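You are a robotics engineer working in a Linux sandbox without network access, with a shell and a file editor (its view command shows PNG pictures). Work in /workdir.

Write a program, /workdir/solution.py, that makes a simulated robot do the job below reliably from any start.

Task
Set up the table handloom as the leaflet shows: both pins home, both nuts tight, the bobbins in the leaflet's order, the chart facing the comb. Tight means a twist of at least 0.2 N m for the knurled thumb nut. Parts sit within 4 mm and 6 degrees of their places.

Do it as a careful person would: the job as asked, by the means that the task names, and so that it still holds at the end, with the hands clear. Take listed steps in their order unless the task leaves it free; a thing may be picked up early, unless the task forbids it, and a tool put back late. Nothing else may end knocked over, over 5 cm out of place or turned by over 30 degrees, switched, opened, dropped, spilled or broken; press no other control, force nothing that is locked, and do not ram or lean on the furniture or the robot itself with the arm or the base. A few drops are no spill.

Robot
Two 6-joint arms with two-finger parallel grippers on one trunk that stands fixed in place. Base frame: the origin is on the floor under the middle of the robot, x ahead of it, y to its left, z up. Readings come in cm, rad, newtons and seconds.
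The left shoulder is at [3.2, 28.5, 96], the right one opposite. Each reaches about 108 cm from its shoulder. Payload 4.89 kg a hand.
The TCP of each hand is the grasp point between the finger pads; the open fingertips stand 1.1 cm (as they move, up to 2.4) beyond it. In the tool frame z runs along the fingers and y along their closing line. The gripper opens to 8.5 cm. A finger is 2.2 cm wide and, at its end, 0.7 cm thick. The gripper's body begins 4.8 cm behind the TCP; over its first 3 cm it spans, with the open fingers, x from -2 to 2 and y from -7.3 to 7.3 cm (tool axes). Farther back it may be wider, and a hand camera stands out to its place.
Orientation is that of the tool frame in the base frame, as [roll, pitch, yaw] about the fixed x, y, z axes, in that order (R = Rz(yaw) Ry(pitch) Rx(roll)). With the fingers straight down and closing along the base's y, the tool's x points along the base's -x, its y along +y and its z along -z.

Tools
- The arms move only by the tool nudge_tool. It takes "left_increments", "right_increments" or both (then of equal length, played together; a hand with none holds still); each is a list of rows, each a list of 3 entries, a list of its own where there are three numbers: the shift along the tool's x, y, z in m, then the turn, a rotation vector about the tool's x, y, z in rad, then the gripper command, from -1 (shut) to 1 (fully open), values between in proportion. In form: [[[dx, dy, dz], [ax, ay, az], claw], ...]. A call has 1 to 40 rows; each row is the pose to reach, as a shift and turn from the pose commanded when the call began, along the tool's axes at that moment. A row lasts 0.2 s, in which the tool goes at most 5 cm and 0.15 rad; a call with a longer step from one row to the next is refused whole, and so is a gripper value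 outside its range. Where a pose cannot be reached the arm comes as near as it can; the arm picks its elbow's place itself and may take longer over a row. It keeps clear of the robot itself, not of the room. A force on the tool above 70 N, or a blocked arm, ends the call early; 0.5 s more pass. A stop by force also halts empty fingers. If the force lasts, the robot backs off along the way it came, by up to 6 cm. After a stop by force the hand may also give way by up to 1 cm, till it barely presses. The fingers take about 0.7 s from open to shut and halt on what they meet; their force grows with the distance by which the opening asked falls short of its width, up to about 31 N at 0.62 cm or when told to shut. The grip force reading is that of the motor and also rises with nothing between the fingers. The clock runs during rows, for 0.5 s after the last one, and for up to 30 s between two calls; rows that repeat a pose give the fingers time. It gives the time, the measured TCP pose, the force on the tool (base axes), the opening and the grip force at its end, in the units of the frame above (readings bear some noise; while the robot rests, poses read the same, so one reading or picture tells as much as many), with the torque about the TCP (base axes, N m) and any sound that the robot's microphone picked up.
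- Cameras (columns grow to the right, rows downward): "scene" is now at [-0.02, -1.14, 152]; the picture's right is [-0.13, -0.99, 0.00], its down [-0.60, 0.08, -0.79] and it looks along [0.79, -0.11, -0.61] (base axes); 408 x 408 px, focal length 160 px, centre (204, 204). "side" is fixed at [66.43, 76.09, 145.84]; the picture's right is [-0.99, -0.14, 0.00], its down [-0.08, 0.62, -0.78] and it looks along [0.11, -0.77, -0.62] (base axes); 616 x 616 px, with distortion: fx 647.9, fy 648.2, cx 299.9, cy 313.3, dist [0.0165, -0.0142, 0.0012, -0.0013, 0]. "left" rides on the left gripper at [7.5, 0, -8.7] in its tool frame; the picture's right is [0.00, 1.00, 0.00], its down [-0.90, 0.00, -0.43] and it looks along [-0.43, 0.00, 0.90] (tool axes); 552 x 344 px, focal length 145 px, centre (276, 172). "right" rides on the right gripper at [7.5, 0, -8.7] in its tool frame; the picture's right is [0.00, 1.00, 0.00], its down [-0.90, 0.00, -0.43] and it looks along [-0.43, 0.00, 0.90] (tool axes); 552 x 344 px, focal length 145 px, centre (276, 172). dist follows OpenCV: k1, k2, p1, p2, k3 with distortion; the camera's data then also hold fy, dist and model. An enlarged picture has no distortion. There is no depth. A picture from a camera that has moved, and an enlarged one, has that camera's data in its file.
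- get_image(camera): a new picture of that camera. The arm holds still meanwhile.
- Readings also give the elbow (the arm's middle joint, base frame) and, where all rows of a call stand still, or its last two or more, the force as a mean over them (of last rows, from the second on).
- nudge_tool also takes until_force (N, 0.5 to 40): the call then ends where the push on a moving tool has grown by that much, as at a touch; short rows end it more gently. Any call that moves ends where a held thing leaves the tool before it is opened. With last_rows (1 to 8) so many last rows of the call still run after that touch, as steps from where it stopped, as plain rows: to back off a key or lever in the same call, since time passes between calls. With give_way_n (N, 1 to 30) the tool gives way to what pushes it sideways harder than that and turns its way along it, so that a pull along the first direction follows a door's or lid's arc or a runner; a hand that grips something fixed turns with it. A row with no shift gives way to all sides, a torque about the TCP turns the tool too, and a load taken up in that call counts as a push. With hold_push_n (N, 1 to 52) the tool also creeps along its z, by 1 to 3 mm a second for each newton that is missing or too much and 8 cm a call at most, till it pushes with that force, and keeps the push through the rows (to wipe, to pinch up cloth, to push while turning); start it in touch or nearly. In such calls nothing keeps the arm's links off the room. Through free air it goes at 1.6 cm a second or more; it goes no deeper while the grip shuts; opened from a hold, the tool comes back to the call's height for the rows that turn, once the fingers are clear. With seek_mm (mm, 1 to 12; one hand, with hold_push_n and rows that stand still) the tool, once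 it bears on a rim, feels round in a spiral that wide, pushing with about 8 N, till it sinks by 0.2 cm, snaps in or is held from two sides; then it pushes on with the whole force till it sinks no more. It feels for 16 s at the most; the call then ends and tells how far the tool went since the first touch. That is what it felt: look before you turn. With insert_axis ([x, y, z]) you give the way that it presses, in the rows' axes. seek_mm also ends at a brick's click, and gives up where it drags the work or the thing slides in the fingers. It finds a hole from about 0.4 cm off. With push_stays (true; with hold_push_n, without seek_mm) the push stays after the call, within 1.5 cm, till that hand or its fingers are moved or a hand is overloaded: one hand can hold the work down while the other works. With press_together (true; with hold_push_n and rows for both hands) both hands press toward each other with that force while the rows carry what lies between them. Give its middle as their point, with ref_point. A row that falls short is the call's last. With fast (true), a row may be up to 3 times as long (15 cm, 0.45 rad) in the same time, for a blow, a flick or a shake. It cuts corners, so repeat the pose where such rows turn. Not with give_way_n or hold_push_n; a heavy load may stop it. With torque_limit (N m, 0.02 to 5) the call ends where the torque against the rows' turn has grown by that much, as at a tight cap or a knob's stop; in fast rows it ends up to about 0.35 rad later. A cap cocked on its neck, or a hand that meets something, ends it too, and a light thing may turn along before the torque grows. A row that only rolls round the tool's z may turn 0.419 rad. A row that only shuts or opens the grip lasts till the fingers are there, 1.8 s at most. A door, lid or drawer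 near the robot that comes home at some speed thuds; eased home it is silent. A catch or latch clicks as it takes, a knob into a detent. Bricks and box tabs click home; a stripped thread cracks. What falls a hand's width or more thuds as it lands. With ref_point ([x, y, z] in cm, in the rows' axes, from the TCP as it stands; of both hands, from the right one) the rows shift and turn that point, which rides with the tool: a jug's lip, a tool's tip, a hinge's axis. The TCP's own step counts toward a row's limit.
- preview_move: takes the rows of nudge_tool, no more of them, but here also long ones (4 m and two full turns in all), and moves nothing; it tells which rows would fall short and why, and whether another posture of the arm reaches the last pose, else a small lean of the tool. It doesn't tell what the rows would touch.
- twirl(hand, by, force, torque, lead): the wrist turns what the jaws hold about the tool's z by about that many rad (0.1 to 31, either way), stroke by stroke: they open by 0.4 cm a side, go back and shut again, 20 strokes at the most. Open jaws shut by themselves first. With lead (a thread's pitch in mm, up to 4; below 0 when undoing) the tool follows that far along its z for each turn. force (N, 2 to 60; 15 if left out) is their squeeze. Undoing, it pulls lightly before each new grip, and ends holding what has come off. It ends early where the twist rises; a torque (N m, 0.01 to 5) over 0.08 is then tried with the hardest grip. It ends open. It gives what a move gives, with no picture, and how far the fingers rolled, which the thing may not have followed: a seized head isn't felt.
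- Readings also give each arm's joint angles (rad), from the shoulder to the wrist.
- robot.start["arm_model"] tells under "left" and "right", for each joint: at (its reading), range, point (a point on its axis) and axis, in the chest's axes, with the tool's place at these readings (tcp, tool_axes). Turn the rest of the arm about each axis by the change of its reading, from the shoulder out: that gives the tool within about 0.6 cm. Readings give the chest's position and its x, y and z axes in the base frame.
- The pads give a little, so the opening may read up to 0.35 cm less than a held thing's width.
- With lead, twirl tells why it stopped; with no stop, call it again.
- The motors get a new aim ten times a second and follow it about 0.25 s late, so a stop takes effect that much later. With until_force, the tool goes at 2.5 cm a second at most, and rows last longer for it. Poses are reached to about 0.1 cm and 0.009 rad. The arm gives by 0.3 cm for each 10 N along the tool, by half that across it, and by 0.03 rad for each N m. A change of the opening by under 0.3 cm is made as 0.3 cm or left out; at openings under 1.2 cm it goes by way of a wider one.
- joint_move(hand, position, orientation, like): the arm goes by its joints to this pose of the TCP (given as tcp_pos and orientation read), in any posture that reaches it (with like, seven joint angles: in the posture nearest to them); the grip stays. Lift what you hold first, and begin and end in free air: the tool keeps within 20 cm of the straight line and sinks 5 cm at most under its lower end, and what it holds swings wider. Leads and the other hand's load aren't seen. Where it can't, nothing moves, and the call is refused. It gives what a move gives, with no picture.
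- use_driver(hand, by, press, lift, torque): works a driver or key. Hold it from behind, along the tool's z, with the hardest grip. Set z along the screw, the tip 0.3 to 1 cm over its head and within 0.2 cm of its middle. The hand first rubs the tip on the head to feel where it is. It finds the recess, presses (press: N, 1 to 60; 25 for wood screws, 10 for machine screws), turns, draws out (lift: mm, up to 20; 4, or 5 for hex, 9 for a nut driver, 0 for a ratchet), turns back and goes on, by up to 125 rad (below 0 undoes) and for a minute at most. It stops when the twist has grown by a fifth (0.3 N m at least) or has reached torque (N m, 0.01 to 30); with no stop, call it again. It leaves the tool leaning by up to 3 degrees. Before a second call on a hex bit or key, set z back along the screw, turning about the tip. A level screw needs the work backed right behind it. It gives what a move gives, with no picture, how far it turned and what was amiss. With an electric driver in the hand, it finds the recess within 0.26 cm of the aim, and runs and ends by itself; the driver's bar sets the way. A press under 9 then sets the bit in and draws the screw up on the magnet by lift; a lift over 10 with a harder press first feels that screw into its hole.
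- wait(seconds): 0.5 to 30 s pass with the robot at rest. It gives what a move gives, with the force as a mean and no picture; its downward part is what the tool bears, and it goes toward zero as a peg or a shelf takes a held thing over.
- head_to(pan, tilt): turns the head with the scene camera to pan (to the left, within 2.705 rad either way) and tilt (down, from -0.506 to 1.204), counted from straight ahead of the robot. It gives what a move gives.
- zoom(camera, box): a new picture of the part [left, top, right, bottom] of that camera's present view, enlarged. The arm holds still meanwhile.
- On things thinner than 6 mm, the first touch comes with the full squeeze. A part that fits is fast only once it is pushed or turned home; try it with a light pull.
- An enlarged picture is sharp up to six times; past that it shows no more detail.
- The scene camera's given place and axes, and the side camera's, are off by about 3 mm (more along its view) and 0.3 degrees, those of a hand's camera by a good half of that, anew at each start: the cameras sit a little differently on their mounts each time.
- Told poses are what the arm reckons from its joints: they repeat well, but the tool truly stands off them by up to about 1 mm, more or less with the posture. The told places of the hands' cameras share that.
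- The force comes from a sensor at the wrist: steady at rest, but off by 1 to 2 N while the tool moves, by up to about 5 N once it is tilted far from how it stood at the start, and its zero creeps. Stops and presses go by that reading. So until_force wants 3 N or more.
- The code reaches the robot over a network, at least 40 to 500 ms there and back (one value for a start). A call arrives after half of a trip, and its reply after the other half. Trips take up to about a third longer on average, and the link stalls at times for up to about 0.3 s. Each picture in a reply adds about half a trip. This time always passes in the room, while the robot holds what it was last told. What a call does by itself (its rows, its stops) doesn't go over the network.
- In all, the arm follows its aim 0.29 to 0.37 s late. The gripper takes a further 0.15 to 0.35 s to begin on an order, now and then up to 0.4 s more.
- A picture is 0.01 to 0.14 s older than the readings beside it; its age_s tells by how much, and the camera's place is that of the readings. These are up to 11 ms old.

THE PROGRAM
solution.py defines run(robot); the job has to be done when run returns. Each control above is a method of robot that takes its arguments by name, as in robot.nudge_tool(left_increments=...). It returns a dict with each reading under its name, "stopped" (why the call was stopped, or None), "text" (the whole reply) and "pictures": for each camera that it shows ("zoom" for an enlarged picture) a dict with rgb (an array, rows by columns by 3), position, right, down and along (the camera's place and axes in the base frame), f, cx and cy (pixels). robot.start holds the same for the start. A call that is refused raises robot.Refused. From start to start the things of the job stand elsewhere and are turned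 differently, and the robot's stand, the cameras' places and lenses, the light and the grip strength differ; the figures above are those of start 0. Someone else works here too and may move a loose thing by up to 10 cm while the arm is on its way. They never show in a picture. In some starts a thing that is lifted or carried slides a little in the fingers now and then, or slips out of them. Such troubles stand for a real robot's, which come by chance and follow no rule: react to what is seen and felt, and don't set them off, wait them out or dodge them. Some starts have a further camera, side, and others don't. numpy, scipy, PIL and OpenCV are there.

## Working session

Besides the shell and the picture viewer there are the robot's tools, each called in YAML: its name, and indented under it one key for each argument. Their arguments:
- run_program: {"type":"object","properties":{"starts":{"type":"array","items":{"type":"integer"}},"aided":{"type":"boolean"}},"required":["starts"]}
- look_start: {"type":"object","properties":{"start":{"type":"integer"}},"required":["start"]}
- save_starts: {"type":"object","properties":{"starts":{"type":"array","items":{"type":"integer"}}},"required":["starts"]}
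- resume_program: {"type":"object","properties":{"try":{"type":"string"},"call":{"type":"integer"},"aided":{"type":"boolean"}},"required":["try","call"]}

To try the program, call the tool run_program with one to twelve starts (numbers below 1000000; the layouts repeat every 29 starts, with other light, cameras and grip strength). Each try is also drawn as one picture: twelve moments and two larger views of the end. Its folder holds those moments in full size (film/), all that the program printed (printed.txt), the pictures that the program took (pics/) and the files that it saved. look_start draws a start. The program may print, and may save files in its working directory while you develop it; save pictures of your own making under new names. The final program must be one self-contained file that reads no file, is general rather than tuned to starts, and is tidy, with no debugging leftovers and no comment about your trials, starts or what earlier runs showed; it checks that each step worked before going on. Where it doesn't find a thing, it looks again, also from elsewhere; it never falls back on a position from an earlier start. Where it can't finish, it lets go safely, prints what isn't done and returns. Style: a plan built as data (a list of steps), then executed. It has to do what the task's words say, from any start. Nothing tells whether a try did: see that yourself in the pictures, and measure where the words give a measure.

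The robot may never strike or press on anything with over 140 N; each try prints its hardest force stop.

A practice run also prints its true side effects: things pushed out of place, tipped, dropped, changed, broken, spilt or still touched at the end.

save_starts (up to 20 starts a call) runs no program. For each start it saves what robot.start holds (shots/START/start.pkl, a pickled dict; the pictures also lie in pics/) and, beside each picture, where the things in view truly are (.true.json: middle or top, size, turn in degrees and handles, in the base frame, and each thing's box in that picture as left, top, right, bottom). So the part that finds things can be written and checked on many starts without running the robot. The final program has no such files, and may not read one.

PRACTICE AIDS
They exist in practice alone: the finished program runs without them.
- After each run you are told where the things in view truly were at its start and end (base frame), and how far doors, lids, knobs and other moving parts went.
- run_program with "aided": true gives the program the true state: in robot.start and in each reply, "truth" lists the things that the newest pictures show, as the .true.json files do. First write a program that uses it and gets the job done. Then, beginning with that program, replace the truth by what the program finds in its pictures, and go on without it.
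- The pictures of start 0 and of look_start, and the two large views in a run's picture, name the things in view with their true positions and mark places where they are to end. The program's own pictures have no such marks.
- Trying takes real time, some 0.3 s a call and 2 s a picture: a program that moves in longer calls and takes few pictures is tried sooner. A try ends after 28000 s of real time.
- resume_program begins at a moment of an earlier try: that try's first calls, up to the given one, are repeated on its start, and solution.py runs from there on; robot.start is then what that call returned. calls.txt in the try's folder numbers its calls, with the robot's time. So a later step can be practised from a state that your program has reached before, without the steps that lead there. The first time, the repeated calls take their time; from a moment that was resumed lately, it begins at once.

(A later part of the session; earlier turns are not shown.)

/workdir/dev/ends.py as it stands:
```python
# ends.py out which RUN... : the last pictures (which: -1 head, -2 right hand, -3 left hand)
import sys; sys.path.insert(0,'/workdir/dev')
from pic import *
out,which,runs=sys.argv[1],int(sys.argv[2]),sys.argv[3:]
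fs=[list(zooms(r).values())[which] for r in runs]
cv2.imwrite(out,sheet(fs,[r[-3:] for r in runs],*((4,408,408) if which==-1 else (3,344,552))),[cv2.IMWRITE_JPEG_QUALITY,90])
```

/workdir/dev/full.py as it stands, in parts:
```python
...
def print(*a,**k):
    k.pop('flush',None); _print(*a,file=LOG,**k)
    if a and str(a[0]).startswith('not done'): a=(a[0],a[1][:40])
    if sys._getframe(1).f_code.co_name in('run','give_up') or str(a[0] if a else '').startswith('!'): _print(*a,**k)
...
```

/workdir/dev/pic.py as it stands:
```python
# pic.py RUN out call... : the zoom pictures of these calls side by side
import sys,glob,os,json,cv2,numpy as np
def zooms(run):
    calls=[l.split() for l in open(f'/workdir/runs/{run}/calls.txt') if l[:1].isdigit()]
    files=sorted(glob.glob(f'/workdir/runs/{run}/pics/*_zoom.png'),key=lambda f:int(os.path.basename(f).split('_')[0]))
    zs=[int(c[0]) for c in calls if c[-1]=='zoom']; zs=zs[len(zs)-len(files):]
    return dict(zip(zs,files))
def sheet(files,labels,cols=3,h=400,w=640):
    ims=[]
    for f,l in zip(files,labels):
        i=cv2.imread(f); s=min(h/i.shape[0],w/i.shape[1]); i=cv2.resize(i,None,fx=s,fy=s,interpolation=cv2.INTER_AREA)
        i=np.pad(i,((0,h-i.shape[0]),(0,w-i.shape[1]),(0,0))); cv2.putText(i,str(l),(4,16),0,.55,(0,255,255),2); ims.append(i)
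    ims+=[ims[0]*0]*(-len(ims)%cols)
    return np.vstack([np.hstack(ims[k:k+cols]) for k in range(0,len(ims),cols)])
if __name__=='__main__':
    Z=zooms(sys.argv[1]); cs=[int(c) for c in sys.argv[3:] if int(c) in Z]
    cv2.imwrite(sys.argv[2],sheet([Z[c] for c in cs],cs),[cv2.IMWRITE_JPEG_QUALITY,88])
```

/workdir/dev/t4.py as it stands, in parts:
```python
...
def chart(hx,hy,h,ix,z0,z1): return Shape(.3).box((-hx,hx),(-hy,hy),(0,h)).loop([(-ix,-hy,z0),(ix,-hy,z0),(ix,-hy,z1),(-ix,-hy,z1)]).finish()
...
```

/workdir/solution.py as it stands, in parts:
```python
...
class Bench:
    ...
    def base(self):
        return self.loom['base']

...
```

run_program:
  starts: [512,513,514,515,516,517,518,519,520,521]

```text
start 512: the program ran to its end; ended at 1555 s after 554 calls; force stops 0; side effects: none; picture: runs/052_start512/film.png
truly, at the start (base frame, cm): loom base middle [85.3, -1.6, 76.6], turned -90.0 degrees; locking pin middle [74.3, 34.9, 75.4], turned -3.0 degrees; loom upright middle [96.3, 22.9, 85.7], turned -93.0 degrees; locking pin middle [73.7, 21.4, 75.4], turned -3.0 degrees; loom upright middle [96.9, 35.8, 85.7], turned -93.0 degrees; warp beam middle [85.6, -27.7, 76.7], turned -1.0 degrees; warp beam middle [85.5, -32.7, 76.7], turned -1.0 degrees; head rail middle [85.7, -21.7, 77.4], turned -1.0 degrees; heddle rod middle [82.1, -48.1, 74.9], turned -177.0 degrees; red wool bobbin middle [80.2, 25.9, 76.4], turned -93.0 degrees; blue wool bobbin middle [80.0, 21.5, 76.4], turned -93.0 degrees; yellow wool bobbin middle [80.6, 34.7, 76.4], turned -93.0 degrees; cream wool bobbin middle [80.8, 39.1, 76.4], turned -93.0 degrees; green wool bobbin middle [79.8, 17.1, 76.4], turned -93.0 degrees; black wool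 bobbin middle [80.4, 30.3, 76.4], turned -93.0 degrees; carpet chart middle [88.3, 33.7, 79.6], turned -93.0 degrees
truly, at the end (base frame, cm): loom base middle [83.6, -1.0, 76.6], turned -90.0 degrees; locking pin middle [82.6, -11.5, 77.3], turned -90.0 degrees; loom upright middle [83.5, 9.4, 86.9], turned -90.0 degrees; locking pin middle [82.6, 9.4, 77.3], turned -89.0 degrees; loom upright middle [83.6, -11.5, 86.9], turned -90.0 degrees; warp beam middle [81.5, -1.0, 82.5], turned -89.0 degrees; warp beam middle [81.4, -1.0, 92.9], turned -90.0 degrees; head rail middle [83.6, -1.0, 97.6], turned 90.0 degrees; heddle rod middle [85.6, -1.0, 87.9], turned 90.0 degrees; red wool bobbin middle [83.5, 6.4, 98.8], turned -169.0 degrees; blue wool bobbin middle [83.6, 0.5, 98.8], turned 132.0 degrees; yellow wool bobbin middle [83.6, -2.5, 98.8], turned 163.0 degrees; cream wool bobbin middle [83.5, 3.5, 98.8], turned -167.0 degrees; green wool bobbin middle [83.6, -5.5, 98.8], turned -173.0 degrees; black wool bobbin middle [83.6, -8.5, 98.8], turned 159.0 degrees; carpet chart middle [89.2, -1.0, 80.8], turned -90.0 degrees
the loom is set up

start 513: the program ran to its end; ended at 1446 s after 552 calls; force stops 0; side effects: none; picture: runs/052_start513/film.png
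truly, at the start (base frame, cm): loom base middle [75.5, -2.0, 76.6], turned -90.0 degrees; locking pin middle [63.5, 34.3, 75.4], turned -1.0 degrees; loom upright middle [85.8, 22.9, 85.7], turned -91.0 degrees; locking pin middle [63.3, 20.8, 75.4], turned -1.0 degrees; loom upright middle [86.1, 35.9, 85.7], turned -91.0 degrees; warp beam middle [74.5, -29.0, 76.7], turned 0.0 degrees; warp beam middle [74.5, -34.0, 76.7], turned 0.0 degrees; head rail middle [73.8, -21.6, 77.4], turned 165.0 degrees; heddle rod middle [75.0, -47.1, 74.9], turned 1.0 degrees; red wool bobbin middle [69.7, 25.5, 76.4], turned -91.0 degrees; blue wool bobbin middle [69.6, 21.1, 76.4], turned -91.0 degrees; yellow wool bobbin middle [69.8, 34.3, 76.4], turned -91.0 degrees; cream wool bobbin middle [69.9, 38.7, 76.4], turned -91.0 degrees; green wool bobbin middle [69.5, 16.7, 76.4], turned -91.0 degrees; black wool bobbin middle [69.7, 29.9, 76.4], turned -91.0 degrees; carpet chart middle [77.5, 33.5, 79.6], turned -91.0 degrees
truly, at the end (base frame, cm): loom base middle [75.6, -2.0, 76.6], turned -90.0 degrees; locking pin middle [74.6, -12.5, 77.3], turned -90.0 degrees; loom upright middle [75.6, 8.4, 86.9], turned -90.0 degrees; locking pin middle [74.7, 8.5, 77.3], turned -90.0 degrees; loom upright middle [75.6, -12.5, 86.9], turned -91.0 degrees; warp beam middle [73.5, -2.1, 82.5], turned 90.0 degrees; warp beam middle [73.5, -2.1, 92.9], turned 90.0 degrees; head rail middle [75.6, -2.0, 97.6], turned 90.0 degrees; heddle rod middle [77.6, -2.0, 87.9], turned 90.0 degrees; red wool bobbin middle [75.5, 5.4, 98.8], turned -16.0 degrees; blue wool bobbin middle [75.6, -0.5, 98.8], turned -62.0 degrees; yellow wool bobbin middle [75.7, -3.5, 98.8], turned 132.0 degrees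; cream wool bobbin middle [75.6, 2.4, 98.8], turned -107.0 degrees; green wool bobbin middle [75.7, -6.5, 98.8], turned -104.0 degrees; black wool bobbin middle [75.7, -9.6, 98.8], turned -75.0 degrees; carpet chart middle [81.3, -2.0, 80.8], turned -90.0 degrees
the loom is set up

start 514: the program ran to its end; ended at 1617 s after 586 calls; force stops 0; side effects: none; picture: runs/052_start514/film.png
truly, at the start (base frame, cm): loom base middle [88.7, -12.4, 76.6], turned -92.0 degrees; locking pin middle [68.7, 25.1, 75.4], turned -2.0 degrees; loom upright middle [90.9, 13.4, 85.7], turned -92.0 degrees; locking pin middle [68.3, 11.6, 75.4], turned -2.0 degrees; loom upright middle [91.3, 26.4, 85.7], turned -92.0 degrees; warp beam middle [80.6, -39.4, 76.7], turned -1.0 degrees; warp beam middle [80.5, -44.4, 76.7], turned -1.0 degrees; head rail middle [80.7, -33.4, 77.4], turned -1.0 degrees; heddle rod middle [78.7, -54.6, 76.1], turned -4.0 degrees; red wool bobbin middle [74.8, 16.2, 76.4], turned -92.0 degrees; blue wool bobbin middle [74.6, 11.8, 76.4], turned -92.0 degrees; yellow wool bobbin middle [75.0, 25.0, 76.4], turned -92.0 degrees; cream wool bobbin middle [75.2, 29.4, 76.4], turned -92.0 degrees; green wool bobbin middle [74.5, 7.4, 76.4], turned -92.0 degrees; black wool bobbin middle [74.9, 20.6, 76.4], turned -92.0 degrees; carpet chart middle [82.7, 24.2, 79.6], turned -92.0 degrees
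truly, at the end (base frame, cm): loom base middle [82.5, -13.4, 76.6], turned -81.0 degrees; locking pin middle [83.2, -23.9, 77.3], turned -81.0 degrees; loom upright middle [80.8, -3.0, 86.9], turned -81.0 degrees; locking pin middle [79.9, -3.2, 77.3], turned -80.0 degrees; loom upright middle [84.2, -23.8, 86.9], turned -82.0 degrees; warp beam middle [80.4, -13.7, 82.5], turned -81.0 degrees; warp beam middle [80.5, -13.7, 92.9], turned -81.0 degrees; head rail middle [82.5, -13.4, 97.6], turned -80.0 degrees; heddle rod middle [80.4, -13.7, 87.9], turned -81.0 degrees; red wool bobbin middle [81.3, -6.0, 98.8], turned -171.0 degrees; blue wool bobbin middle [82.3, -11.9, 98.8], turned -179.0 degrees; yellow wool bobbin middle [82.8, -14.9, 98.8], turned -172.0 degrees; cream wool bobbin middle [81.8, -9.0, 98.8], turned -158.0 degrees; green wool bobbin middle [83.3, -17.8, 98.8], turned -166.0 degrees; black wool bobbin middle [83.8, -20.8, 98.8], turned -142.0 degrees; carpet chart middle [88.1, -12.4, 80.8], turned -81.0 degrees
the loom is set up

start 515: the program ran to its end; ended at 1437 s after 574 calls; force stops 0; side effects: none; picture: runs/052_start515/film.png
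truly, at the start (base frame, cm): loom base middle [79.3, -1.5, 76.6], turned -84.0 degrees; locking pin middle [68.2, 34.6, 75.4], turned 0.0 degrees; loom upright middle [90.7, 23.7, 85.7], turned -90.0 degrees; locking pin middle [68.2, 21.1, 75.4], turned 0.0 degrees; loom upright middle [90.6, 36.7, 85.7], turned -90.0 degrees; warp beam middle [79.1, -27.9, 76.7], turned -2.0 degrees; warp beam middle [78.9, -32.9, 76.7], turned -2.0 degrees; head rail middle [79.3, -21.9, 77.4], turned -2.0 degrees; heddle rod middle [78.5, -41.4, 76.1], turned -2.0 degrees; red wool bobbin middle [74.5, 25.9, 76.4], turned -90.0 degrees; blue wool bobbin middle [74.5, 21.5, 76.4], turned -90.0 degrees; yellow wool bobbin middle [74.5, 34.7, 76.4], turned -90.0 degrees; cream wool bobbin middle [74.4, 39.1, 76.4], turned -90.0 degrees; green wool bobbin middle [74.5, 17.1, 76.4], turned -90.0 degrees; black wool bobbin middle [74.5, 30.3, 76.4], turned -90.0 degrees; carpet chart middle [82.2, 34.1, 79.6], turned -90.0 degrees
truly, at the end (base frame, cm): loom base middle [79.5, -1.6, 76.6], turned -84.0 degrees; locking pin middle [79.7, -12.1, 77.3], turned -83.0 degrees; loom upright middle [78.3, 8.8, 86.9], turned -85.0 degrees; locking pin middle [77.4, 8.7, 77.3], turned -83.0 degrees; loom upright middle [80.7, -11.9, 86.9], turned -84.0 degrees; warp beam middle [77.4, -1.8, 82.5], turned -84.0 degrees; warp beam middle [77.4, -1.7, 92.9], turned -84.0 degrees; head rail middle [79.6, -1.5, 97.6], turned -84.0 degrees; heddle rod middle [77.4, -1.7, 87.9], turned -84.0 degrees; red wool bobbin middle [78.7, 5.8, 98.8], turned -173.0 degrees; blue wool bobbin middle [79.4, -0.1, 98.8], turned 142.0 degrees; yellow wool bobbin middle [79.8, -3.0, 98.8], turned 155.0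 degrees; cream wool bobbin middle [79.1, 2.9, 98.8], turned -158.0 degrees; green wool bobbin middle [80.1, -6.0, 98.8], turned -180.0 degrees; black wool bobbin middle [80.4, -9.0, 98.8], turned -60.0 degrees; carpet chart middle [85.2, -1.0, 80.8], turned -84.0 degrees
the loom is set up

start 516: the program ran to its end; ended at 1676 s after 586 calls; force stops 0; side effects: none; picture: runs/052_start516/film.png
truly, at the start (base frame, cm): loom base middle [88.9, -12.5, 76.6], turned -87.0 degrees; locking pin middle [69.3, 24.8, 75.4], turned 0.0 degrees; loom upright middle [91.8, 13.8, 85.7], turned -90.0 degrees; locking pin middle [69.3, 11.3, 75.4], turned 0.0 degrees; loom upright middle [91.8, 26.8, 85.7], turned -90.0 degrees; warp beam middle [79.8, -40.0, 76.7], turned -4.0 degrees; warp beam middle [79.4, -45.0, 76.7], turned -4.0 degrees; head rail middle [79.8, -32.0, 77.4], turned -9.0 degrees; heddle rod middle [78.7, -53.4, 76.1], turned -4.0 degrees; red wool bobbin middle [75.6, 16.1, 76.4], turned -90.0 degrees; blue wool bobbin middle [75.6, 11.7, 76.4], turned -90.0 degrees; yellow wool bobbin middle [75.6, 24.9, 76.4], turned -90.0 degrees; cream wool bobbin middle [75.6, 29.3, 76.4], turned -90.0 degrees; green wool bobbin middle [75.6, 7.3, 76.4], turned -90.0 degrees; black wool bobbin middle [75.6, 20.5, 76.4], turned -90.0 degrees; carpet chart middle [83.3, 24.3, 79.6], turned -90.0 degrees
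truly, at the end (base frame, cm): loom base middle [83.7, -14.0, 76.6], turned -76.0 degrees; locking pin middle [85.4, -24.4, 77.3], turned -76.0 degrees; loom upright middle [81.1, -3.9, 86.9], turned -76.0 degrees; locking pin middle [80.2, -4.1, 77.3], turned -75.0 degrees; loom upright middle [86.3, -24.2, 86.9], turned -77.0 degrees; warp beam middle [81.6, -14.5, 82.5], turned -75.0 degrees; warp beam middle [81.7, -14.5, 92.9], turned -75.0 degrees; head rail middle [83.7, -13.9, 97.6], turned -75.0 degrees; heddle rod middle [81.7, -14.5, 87.9], turned -75.0 degrees; red wool bobbin middle [81.9, -6.7, 98.8], turned -163.0 degrees; blue wool bobbin middle [83.3, -12.5, 98.8], turned 167.0 degrees; yellow wool bobbin middle [84.1, -15.4, 98.8], turned -157.0 degrees; cream wool bobbin middle [82.6, -9.6, 98.8], turned -150.0 degrees; green wool bobbin middle [84.8, -18.2, 98.8], turned -180.0 degrees; black wool bobbin middle [85.7, -21.2, 98.8], turned -45.0 degrees; carpet chart middle [89.2, -12.6, 80.8], turned -75.0 degrees
the loom is set up

start 517: the program ran to its end; ended at 1401 s after 556 calls; force stops 0; side effects: none; picture: runs/052_start517/film.png
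truly, at the start (base frame, cm): loom base middle [74.4, 2.2, 76.6], turned -92.0 degrees; locking pin middle [61.4, 38.9, 75.4], turned 4.0 degrees; loom upright middle [84.6, 29.4, 85.7], turned -86.0 degrees; locking pin middle [62.3, 25.4, 75.4], turned 4.0 degrees; loom upright middle [83.7, 42.4, 85.7], turned -86.0 degrees; warp beam middle [75.3, -24.5, 76.7], turned -2.0 degrees; warp beam middle [75.1, -29.5, 76.7], turned -2.0 degrees; head rail middle [75.5, -18.5, 77.4], turned -2.0 degrees; heddle rod middle [80.9, -44.7, 74.9], turned 4.0 degrees; red wool bobbin middle [68.3, 30.6, 76.4], turned -86.0 degrees; blue wool bobbin middle [68.5, 26.2, 76.4], turned -86.0 degrees; yellow wool bobbin middle [67.7, 39.4, 76.4], turned -86.0 degrees; cream wool bobbin middle [67.4, 43.8, 76.4], turned -86.0 degrees; green wool bobbin middle [68.8, 21.8, 76.4], turned -86.0 degrees; black wool bobbin middle [68.0, 35.0, 76.4], turned -86.0 degrees; carpet chart middle [75.4, 39.3, 79.6], turned -86.0 degrees
truly, at the end (base frame, cm): loom base middle [74.7, 2.1, 76.6], turned -91.0 degrees; locking pin middle [73.6, -8.3, 77.3], turned -92.0 degrees; loom upright middle [74.9, 12.6, 86.9], turned -92.0 degrees; locking pin middle [74.0, 12.7, 77.3], turned -91.0 degrees; loom upright middle [74.6, -8.3, 86.9], turned -91.0 degrees; warp beam middle [72.6, 2.3, 82.5], turned 89.0 degrees; warp beam middle [72.6, 2.2, 92.9], turned 89.0 degrees; head rail middle [74.8, 2.2, 97.6], turned -91.0 degrees; heddle rod middle [76.8, 2.1, 87.9], turned 89.0 degrees; red wool bobbin middle [74.8, 9.6, 98.8], turned -12.0 degrees; blue wool bobbin middle [74.8, 3.6, 98.8], turned 33.0 degrees; yellow wool bobbin middle [74.7, 0.6, 98.8], turned -57.0 degrees; cream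 wool bobbin middle [74.8, 6.6, 98.8], turned -103.0 degrees; green wool bobbin middle [74.7, -2.3, 98.8], turned -117.0 degrees; black wool bobbin middle [74.7, -5.3, 98.8], turned -133.0 degrees; carpet chart middle [80.4, 2.0, 80.8], turned -91.0 degrees
the loom is set up

start 518: the program ran to its end; ended at 1406 s after 544 calls; force stops 0; side effects: none; picture: runs/052_start518/film.png
truly, at the start (base frame, cm): loom base middle [80.5, -2.0, 76.6], turned -90.0 degrees; locking pin middle [67.2, 34.8, 75.4], turned -3.0 degrees; loom upright middle [89.0, 22.6, 85.7], turned -93.0 degrees; locking pin middle [66.4, 21.3, 75.4], turned -3.0 degrees; loom upright middle [89.7, 35.6, 85.7], turned -93.0 degrees; warp beam middle [78.5, -29.5, 76.7], turned 8.0 degrees; warp beam middle [79.2, -34.5, 76.7], turned 8.0 degrees; head rail middle [77.2, -20.4, 77.3], turned 2.0 degrees; heddle rod middle [85.5, -49.0, 74.9], turned 176.0 degrees; red wool bobbin middle [73.0, 25.8, 76.4], turned -93.0 degrees; blue wool bobbin middle [72.7, 21.4, 76.4], turned -93.0 degrees; yellow wool bobbin middle [73.5, 34.6, 76.4], turned -93.0 degrees; cream wool bobbin middle [73.7, 39.0, 76.4], turned -93.0 degrees; green wool bobbin middle [72.5, 17.0, 76.4], turned -93.0 degrees; black wool bobbin middle [73.2, 30.2, 76.4], turned -93.0 degrees; carpet chart middle [81.1, 33.6, 79.6], turned -93.0 degrees
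truly, at the end (base frame, cm): loom base middle [80.9, -1.9, 76.6], turned -90.0 degrees; locking pin middle [80.0, -12.3, 77.3], turned -91.0 degrees; loom upright middle [80.9, 8.6, 86.9], turned -91.0 degrees; locking pin middle [80.0, 8.7, 77.3], turned -89.0 degrees; loom upright middle [81.0, -12.3, 86.9], turned -91.0 degrees; warp beam middle [78.8, -1.8, 82.5], turned -90.0 degrees; warp beam middle [78.9, -1.9, 92.9], turned 90.0 degrees; head rail middle [80.9, -1.9, 97.6], turned 90.0 degrees; heddle rod middle [83.0, -1.9, 87.9], turned 90.0 degrees; red wool bobbin middle [80.9, 5.6, 98.8], turned -168.0 degrees; blue wool bobbin middle [80.9, -0.4, 98.8], turned 147.0 degrees; yellow wool bobbin middle [81.0, -3.4, 98.8], turned 130.0 degrees; cream wool bobbin middle [80.9, 2.6, 98.8], turned -169.0 degrees; green wool bobbin middle [81.0, -6.3, 98.8], turned 163.0 degrees; black wool bobbin middle [80.9, -9.4, 98.8], turned 156.0 degrees; carpet chart middle [86.7, -1.8, 80.8], turned -90.0 degrees
the loom is set up

start 519: the program ran to its end; ended at 1551 s after 544 calls; force stops 0; side effects: none; picture: runs/052_start519/film.png
truly, at the start (base frame, cm): loom base middle [72.8, 6.6, 76.6], turned -92.0 degrees; locking pin middle [61.0, 44.1, 75.4], turned 2.0 degrees; loom upright middle [84.0, 34.1, 85.7], turned -88.0 degrees; locking pin middle [61.6, 30.6, 75.4], turned 2.0 degrees; loom upright middle [83.4, 47.1, 85.7], turned -88.0 degrees; warp beam middle [72.7, -19.8, 76.7], turned 2.0 degrees; warp beam middle [75.0, -24.8, 76.7], turned 1.0 degrees; head rail middle [72.6, -13.8, 77.4], turned 2.0 degrees; heddle rod middle [82.2, -35.0, 76.0], turned 175.0 degrees; red wool bobbin middle [67.7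, 35.7, 76.4], turned -88.0 degrees; blue wool bobbin middle [67.9, 31.3, 76.4], turned -88.0 degrees; yellow wool bobbin middle [67.3, 44.5, 76.4], turned -88.0 degrees; cream wool bobbin middle [67.2, 48.9, 76.4], turned -88.0 degrees; green wool bobbin middle [68.1, 26.9, 76.4], turned -88.0 degrees; black wool bobbin middle [67.5, 40.1, 76.4], turned -88.0 degrees; carpet chart middle [75.1, 44.2, 79.6], turned -88.0 degrees
truly, at the end (base frame, cm): loom base middle [73.0, 6.6, 76.6], turned -92.0 degrees; locking pin middle [71.7, -3.8, 77.3], turned -92.0 degrees; loom upright middle [73.3, 17.0, 86.9], turned -93.0 degrees; locking pin middle [72.4, 17.1, 77.3], turned -91.0 degrees; loom upright middle [72.6, -3.9, 86.9], turned -92.0 degrees; warp beam middle [70.8, 6.8, 82.5], turned 88.0 degrees; warp beam middle [70.9, 6.7, 92.9], turned 88.0 degrees; head rail middle [73.0, 6.6, 97.6], turned -92.0 degrees; heddle rod middle [75.0, 6.5, 87.9], turned -92.0 degrees; red wool bobbin middle [73.2, 14.1, 98.8], turned -14.0 degrees; blue wool bobbin middle [73.1, 8.0, 98.8], turned 31.0 degrees; yellow wool bobbin middle [73.0, 5.1, 98.8], turned 31.0 degrees; cream wool bobbin middle [73.1, 11.1, 98.8], turned 76.0 degrees; green wool bobbin middle [72.8, 2.0, 98.8], turned 6.0 degrees; black wool bobbin middle [72.8, -0.9, 98.8], turned -57.0 degrees; carpet chart middle [78.7, 6.4, 80.8], turned -92.0 degrees
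the loom is set up

start 520: the program ran to its end; ended at 1662 s after 561 calls; force stops 0; side effects: none; picture: runs/052_start520/film.png
truly, at the start (base frame, cm): loom base middle [79.6, 3.9, 76.6], turned -93.0 degrees; locking pin middle [69.3, 40.0, 75.4], turned -1.0 degrees; loom upright middle [91.6, 28.4, 85.7], turned -91.0 degrees; locking pin middle [69.0, 26.5, 75.4], turned -1.0 degrees; loom upright middle [91.9, 41.4, 85.7], turned -91.0 degrees; warp beam middle [79.5, -23.2, 76.7], turned -4.0 degrees; warp beam middle [79.2, -28.2, 76.7], turned -4.0 degrees; head rail middle [79.9, -17.2, 77.4], turned -4.0 degrees; heddle rod middle [78.6, -36.7, 76.1], turned -4.0 degrees; red wool bobbin middle [75.4, 31.1, 76.4], turned -91.0 degrees; blue wool bobbin middle [75.3, 26.7, 76.4], turned -91.0 degrees; yellow wool bobbin middle [75.6, 39.9, 76.4], turned -91.0 degrees; cream wool bobbin middle [75.8, 44.3, 76.4], turned -91.0 degrees; green wool bobbin middle [75.2, 22.3, 76.4], turned -91.0 degrees; black wool bobbin middle [75.5, 35.5, 76.4], turned -91.0 degrees; carpet chart middle [83.3, 39.1, 79.6], turned -91.0 degrees
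truly, at the end (base frame, cm): loom base middle [79.8, 3.8, 76.6], turned -93.0 degrees; locking pin middle [78.2, -6.5, 77.3], turned -93.0 degrees; loom upright middle [80.4, 14.3, 86.9], turned -94.0 degrees; locking pin middle [79.4, 14.3, 77.3], turned -93.0 degrees; loom upright middle [79.2, -6.6, 86.9], turned -93.0 degrees; warp beam middle [77.7, 4.0, 82.5], turned 87.0 degrees; warp beam middle [77.7, 4.0, 92.9], turned 87.0 degrees; head rail middle [79.8, 3.9, 97.6], turned 87.0 degrees; heddle rod middle [77.7, 4.0, 87.9], turned 87.0 degrees; red wool bobbin middle [80.2, 11.4, 98.8], turned -6.0 degrees; blue wool bobbin middle [79.9, 5.4, 98.8], turned 40.0 degrees; yellow wool bobbin middle [79.7, 2.3, 98.8], turned 131.0 degrees; cream wool bobbin middle [80.1, 8.4, 98.8], turned -170.0 degrees; green wool bobbin middle [79.5, -0.5, 98.8], turned -96.0 degrees; black wool bobbin middle [79.4, -3.5, 98.8], turned 175.0 degrees; carpet chart middle [85.5, 3.6, 80.8], turned -93.0 degrees
the loom is set up

start 521: the program ran to its end; ended at 1472 s after 590 calls; force stops 0; side effects: none; picture: runs/052_start521/film.png
truly, at the start (base frame, cm): loom base middle [73.7, -2.1, 76.6], turned -92.0 degrees; locking pin middle [63.9, 35.3, 75.4], turned -4.0 degrees; loom upright middle [85.6, 22.8, 85.7], turned -94.0 degrees; locking pin middle [62.9, 21.9, 75.4], turned -4.0 degrees; loom upright middle [86.5, 35.8, 85.7], turned -94.0 degrees; warp beam middle [74.5, -29.0, 76.7], turned 0.0 degrees; warp beam middle [73.3, -51.7, 75.1], turned -19.0 degrees; head rail middle [80.8, -20.7, 77.4], turned -178.0 degrees; heddle rod middle [74.5, -42.5, 76.1], turned 0.0 degrees; red wool bobbin middle [69.6, 26.2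, 76.4], turned -94.0 degrees; blue wool bobbin middle [69.3, 21.8, 76.4], turned -94.0 degrees; yellow wool bobbin middle [70.2, 35.0, 76.4], turned -94.0 degrees; cream wool bobbin middle [70.5, 39.4, 76.4], turned -94.0 degrees; green wool bobbin middle [69.0, 17.4, 76.4], turned -94.0 degrees; black wool bobbin middle [69.9, 30.6, 76.4], turned -94.0 degrees; carpet chart middle [77.8, 33.9, 79.6], turned -94.0 degrees
truly, at the end (base frame, cm): loom base middle [73.9, -2.2, 76.6], turned -93.0 degrees; locking pin middle [72.5, -12.5, 77.3], turned -93.0 degrees; loom upright middle [74.4, 8.3, 86.9], turned -93.0 degrees; locking pin middle [73.4, 8.3, 77.3], turned -92.0 degrees; loom upright middle [73.5, -12.6, 86.9], turned -93.0 degrees; warp beam middle [71.8, -2.1, 82.5], turned 87.0 degrees; warp beam middle [71.9, -1.9, 92.9], turned 87.0 degrees; head rail middle [74.0, -2.1, 97.6], turned -92.0 degrees; heddle rod middle [76.0, -2.2, 87.9], turned 88.0 degrees; red wool bobbin middle [74.3, 5.4, 98.8], turned 4.0 degrees; blue wool bobbin middle [74.1, -0.7, 98.8], turned -68.0 degrees; yellow wool bobbin middle [73.9, -3.6, 98.8], turned 22.0 degrees; cream wool bobbin middle [74.1, 2.4, 98.8], turned 58.0 degrees; green wool bobbin middle [73.8, -6.6, 98.8], turned -97.0 degrees; black wool bobbin middle [73.7, -9.7, 98.8], turned -81.0 degrees; carpet chart middle [79.6, -2.4, 80.8], turned -92.0 degrees
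put the bobbin 1 in place: the bobbin is not where it was
the loom is set up
```

```bash
cd /workdir && cmp solution.py bak/solution_052.py && for s in $(seq 512 521); do cmp -s solution.py runs/052_start$s/solution.py && echo -n "same "; done; echo; R="$(for s in $(seq 512 521); do echo 052_start$s; done)"; python3 dev/ends.py v/a.jpg -1 $R; python3 dev/ends.py v/b.jpg -2 $R; cat > /tmp/measure.py <<'E'
import numpy as np
# true end places copied from the batch's reply: base(x,y,turn); uprights; pins; beams; rail; rod; red,cream,blue,yellow,green,black; chart(x,y,turn)
D={
512:[(83.6,-1.0,-90),(83.5,9.4),(83.6,-11.5),(82.6,9.4),(82.6,-11.5),(81.5,-1.0),(81.4,-1.0),(83.6,-1.0),(85.6,-1.0),(83.5,6.4),(83.5,3.5),(83.6,.5),(83.6,-2.5),(83.6,-5.5),(83.6,-8.5),(89.2,-1.0,-90)],
513:[(75.6,-2.0,-90),(75.6,8.4),(75.6,-12.5),(74.7,8.5),(74.6,-12.5),(73.5,-2.1),(73.5,-2.1),(75.6,-2.0),(77.6,-2.0),(75.5,5.4),(75.6,2.4),(75.6,-.5),(75.7,-3.5),(75.7,-6.5),(75.7,-9.6),(81.3,-2.0,-90)],
514:[(82.5,-13.4,-81),(80.8,-3.0),(84.2,-23.8),(79.9,-3.2),(83.2,-23.9),(80.4,-13.7),(80.5,-13.7),(82.5,-13.4),(80.4,-13.7),(81.3,-6.0),(81.8,-9.0),(82.3,-11.9),(82.8,-14.9),(83.3,-17.8),(83.8,-20.8),(88.1,-12.4,-81)],
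515:[(79.5,-1.6,-84),(78.3,8.8),(80.7,-11.9),(77.4,8.7),(79.7,-12.1),(77.4,-1.8),(77.4,-1.7),(79.6,-1.5),(77.4,-1.7),(78.7,5.8),(79.1,2.9),(79.4,-.1),(79.8,-3.0),(80.1,-6.0),(80.4,-9.0),(85.2,-1.0,-84)],
516:[(83.7,-14.0,-76),(81.1,-3.9),(86.3,-24.2),(80.2,-4.1),(85.4,-24.4),(81.6,-14.5),(81.7,-14.5),(83.7,-13.9),(81.7,-14.5),(81.9,-6.7),(82.6,-9.6),(83.3,-12.5),(84.1,-15.4),(84.8,-18.2),(85.7,-21.2),(89.2,-12.6,-75)],
517:[(74.7,2.1,-91),(74.9,12.6),(74.6,-8.3),(74.0,12.7),(73.6,-8.3),(72.6,2.3),(72.6,2.2),(74.8,2.2),(76.8,2.1),(74.8,9.6),(74.8,6.6),(74.8,3.6),(74.7,.6),(74.7,-2.3),(74.7,-5.3),(80.4,2.0,-91)],
518:[(80.9,-1.9,-90),(80.9,8.6),(81.0,-12.3),(80.0,8.7),(80.0,-12.3),(78.8,-1.8),(78.9,-1.9),(80.9,-1.9),(83.0,-1.9),(80.9,5.6),(80.9,2.6),(80.9,-.4),(81.0,-3.4),(81.0,-6.3),(80.9,-9.4),(86.7,-1.8,-90)],
519:[(73.0,6.6,-92),(73.3,17.0),(72.6,-3.9),(72.4,17.1),(71.7,-3.8),(70.8,6.8),(70.9,6.7),(73.0,6.6),(75.0,6.5),(73.2,14.1),(73.1,11.1),(73.1,8.0),(73.0,5.1),(72.8,2.0),(72.8,-.9),(78.7,6.4,-92)],
520:[(79.8,3.8,-93),(80.4,14.3),(79.2,-6.6),(79.4,14.3),(78.2,-6.5),(77.7,4.0),(77.7,4.0),(79.8,3.9),(77.7,4.0),(80.2,11.4),(80.1,8.4),(79.9,5.4),(79.7,2.3),(79.5,-.5),(79.4,-3.5),(85.5,3.6,-93)],
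521:[(73.9,-2.2,-93),(74.4,8.3),(73.5,-12.6),(73.4,8.3),(72.5,-12.5),(71.8,-2.1),(71.9,-1.9),(74.0,-2.1),(76.0,-2.2),(74.3,5.4),(74.1,2.4),(74.1,-.7),(73.9,-3.6),(73.8,-6.6),(73.7,-9.7),(79.6,-2.4,-92)]}
N='uprightL uprightR pinL pinR beam beam rail rod red cream blue yellow green black chart'.split()
G=[(-10.5,0),(10.5,0),(-10.5,-.98),(10.5,-.98),(0,-2.08),(0,-2.08),(0,0),(0,2.08)]+[(x,0) for x in(-7.5,-4.5,-1.5,1.5,4.5,7.5)]+[(0,5.69)]
for s,d in D.items():
    a=np.radians(d[0][2]); R=np.array([[np.cos(a),-np.sin(a)],[np.sin(a),np.cos(a)]])
    L=(np.array([p[:2] for p in d[1:]])-d[0][:2])@R; L[7,1]=abs(L[7,1]); e=np.linalg.norm(L-G,axis=1)
    print(s,f'worst {10*e.max():.1f} mm ({N[e.argmax()]}), chart turn {d[-1][2]-d[0][2]} deg')
E
python3 /tmp/measure.py; grep -h "" runs/052_start5*/printed.txt | sort | uniq -c
```

```text
same same same same same same same same same same 
512 worst 1.4 mm (red), chart turn 0 deg
513 worst 1.4 mm (black), chart turn 0 deg
514 worst 1.3 mm (black), chart turn 0 deg
515 worst 1.8 mm (uprightR), chart turn 0 deg
516 worst 2.0 mm (black), chart turn 1 deg
517 worst 1.6 mm (beam), chart turn 0 deg
518 worst 1.5 mm (chart), chart turn 0 deg
519 worst 1.8 mm (beam), chart turn 0 deg
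520 worst 2.0 mm (green), chart turn 0 deg
521 worst 2.1 mm (beam), chart turn 1 deg
      1 put the bobbin 1 in place: the bobbin is not where it was
     10 the loom is set up
```

View /workdir/v/a.jpg

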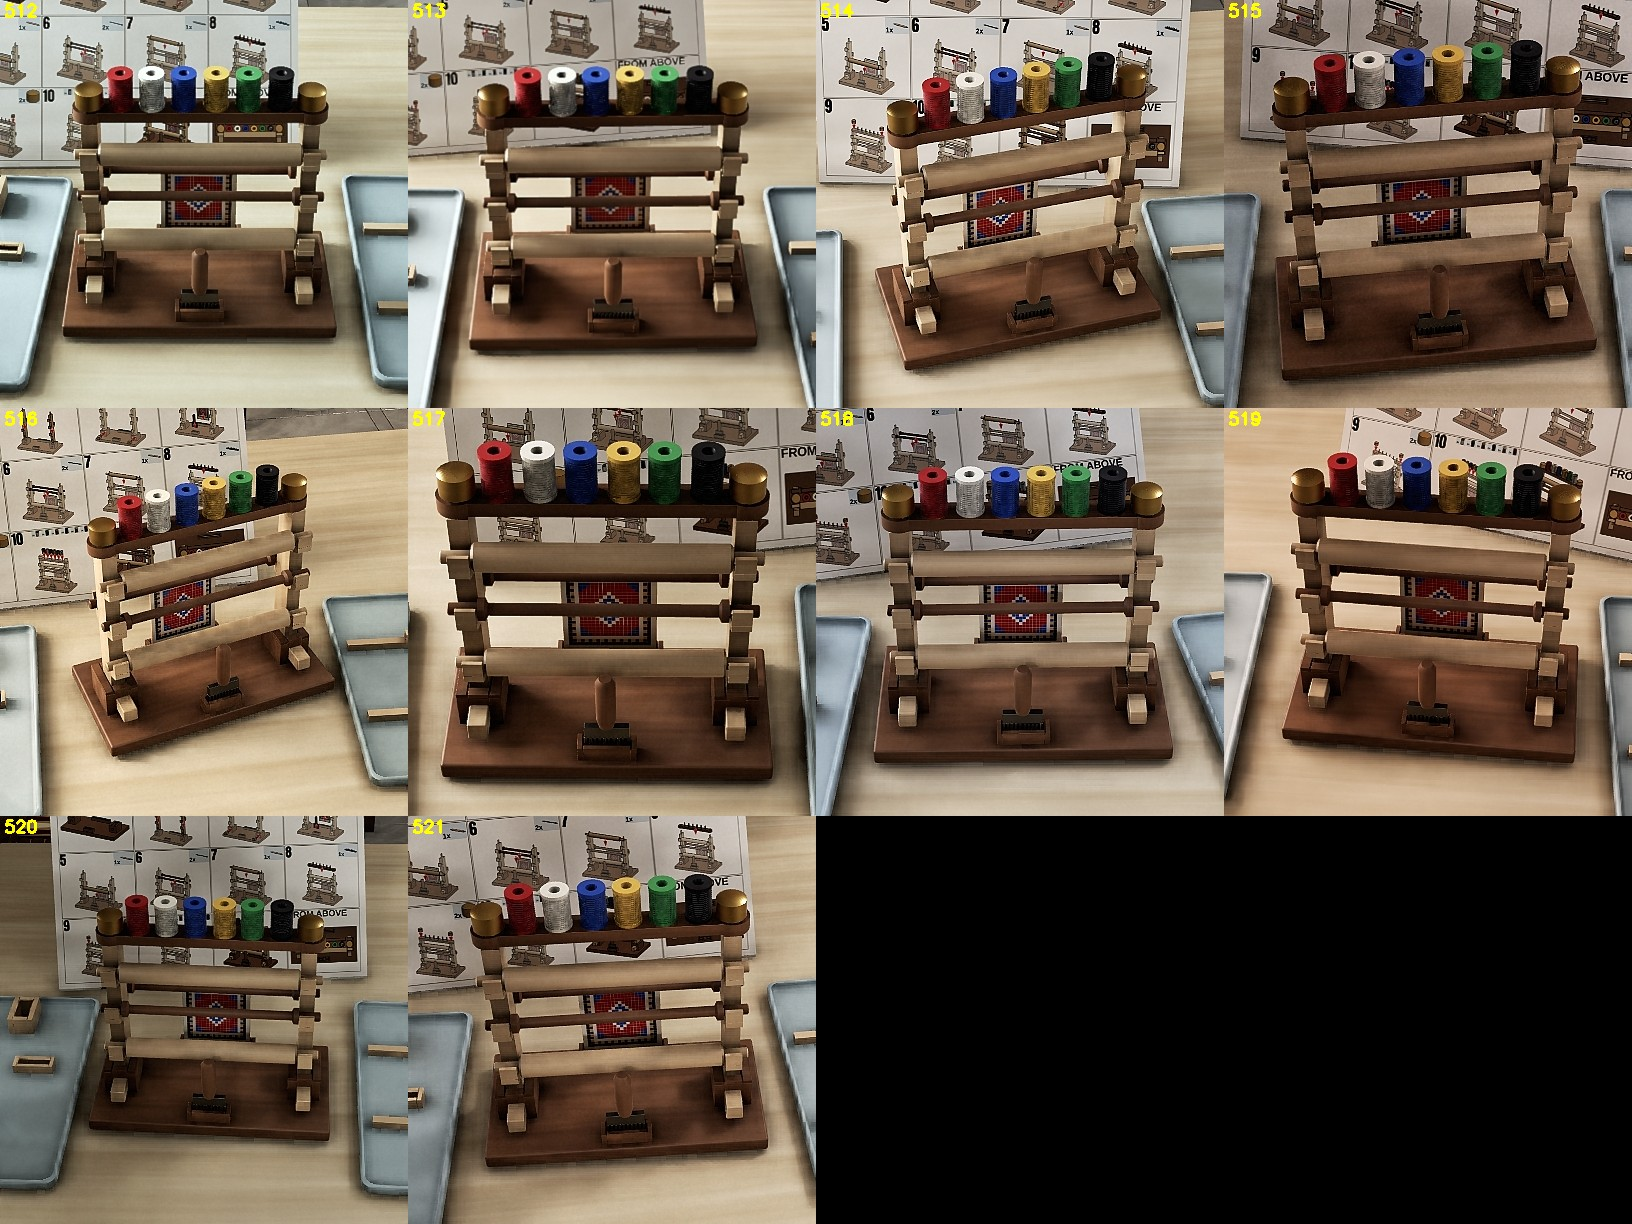

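View /workdir/v/b.jpg

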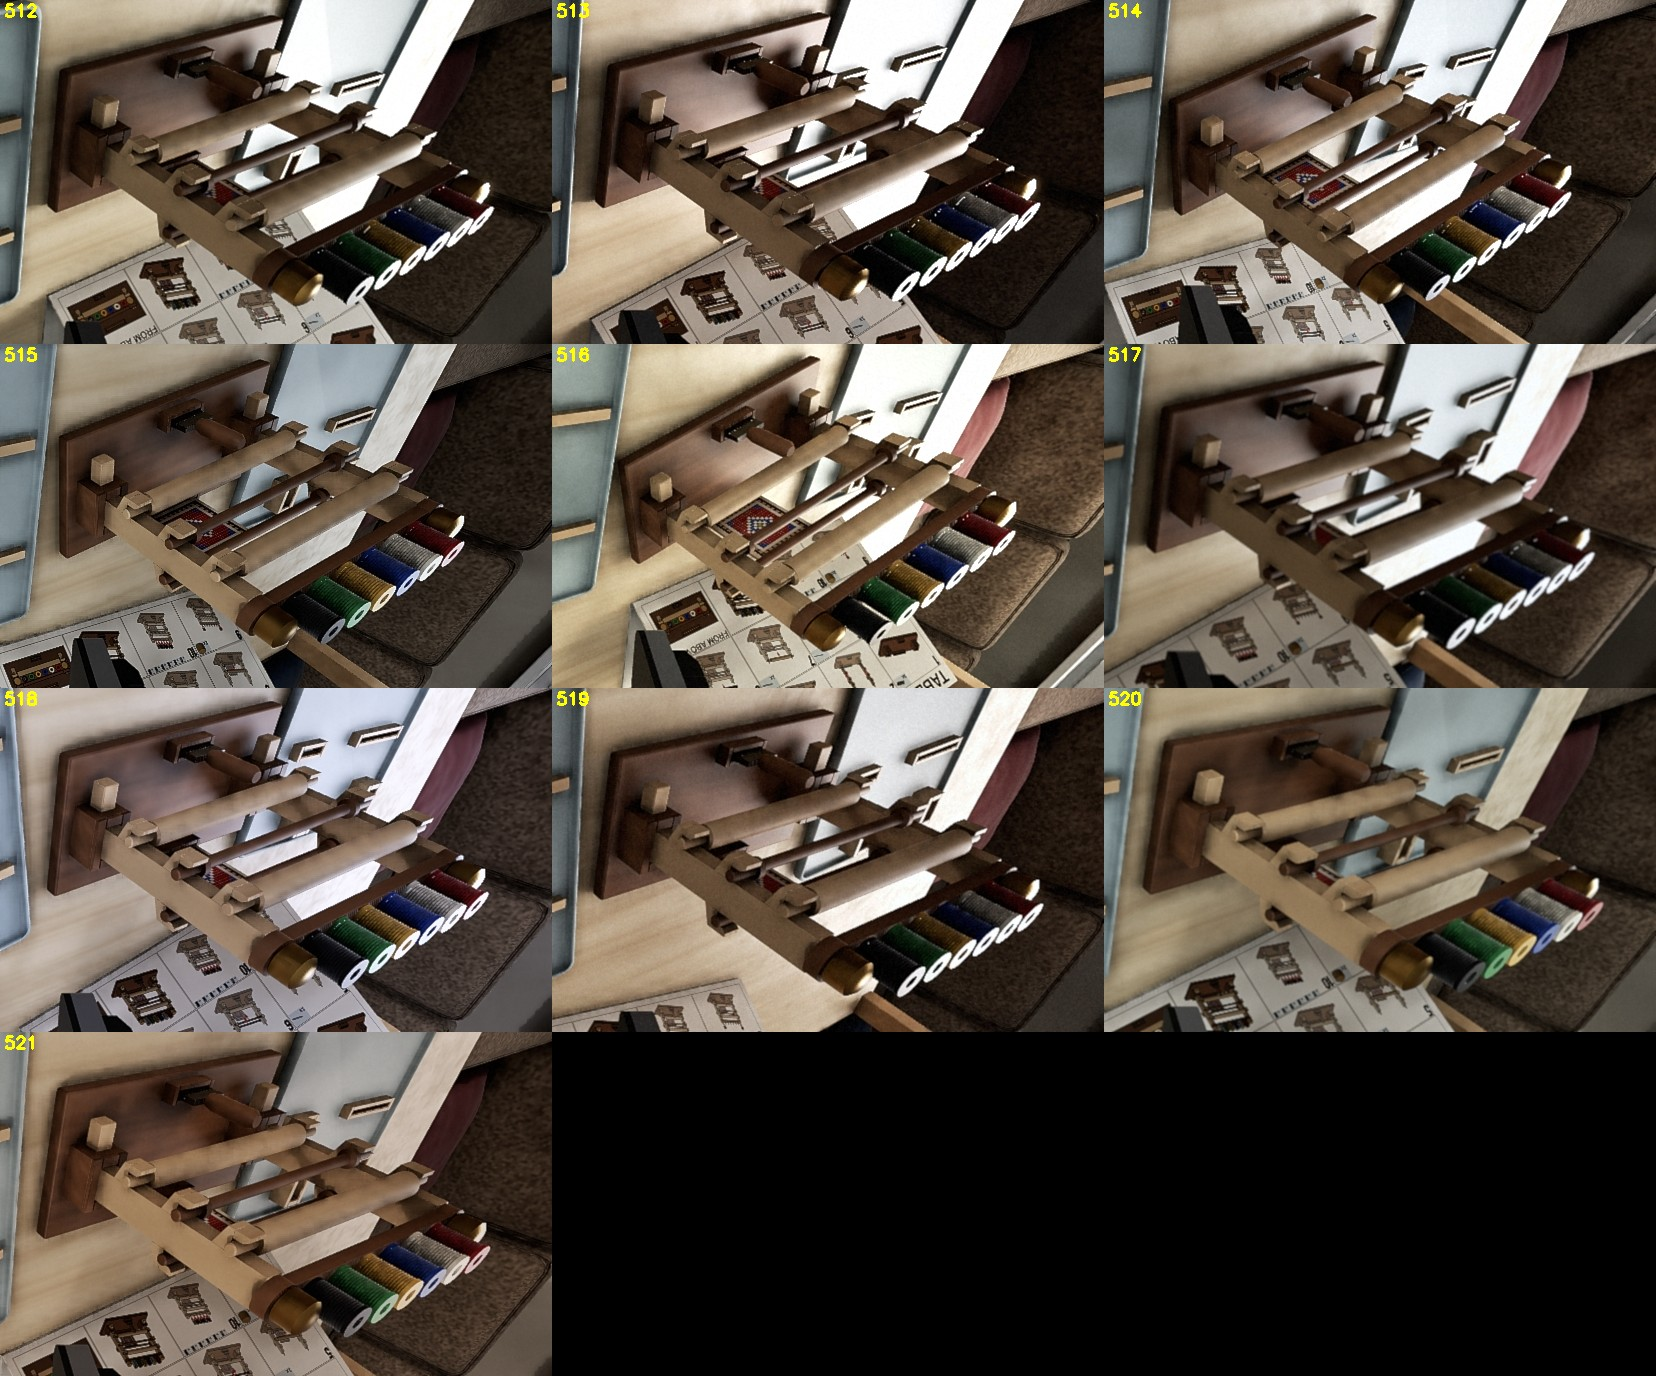

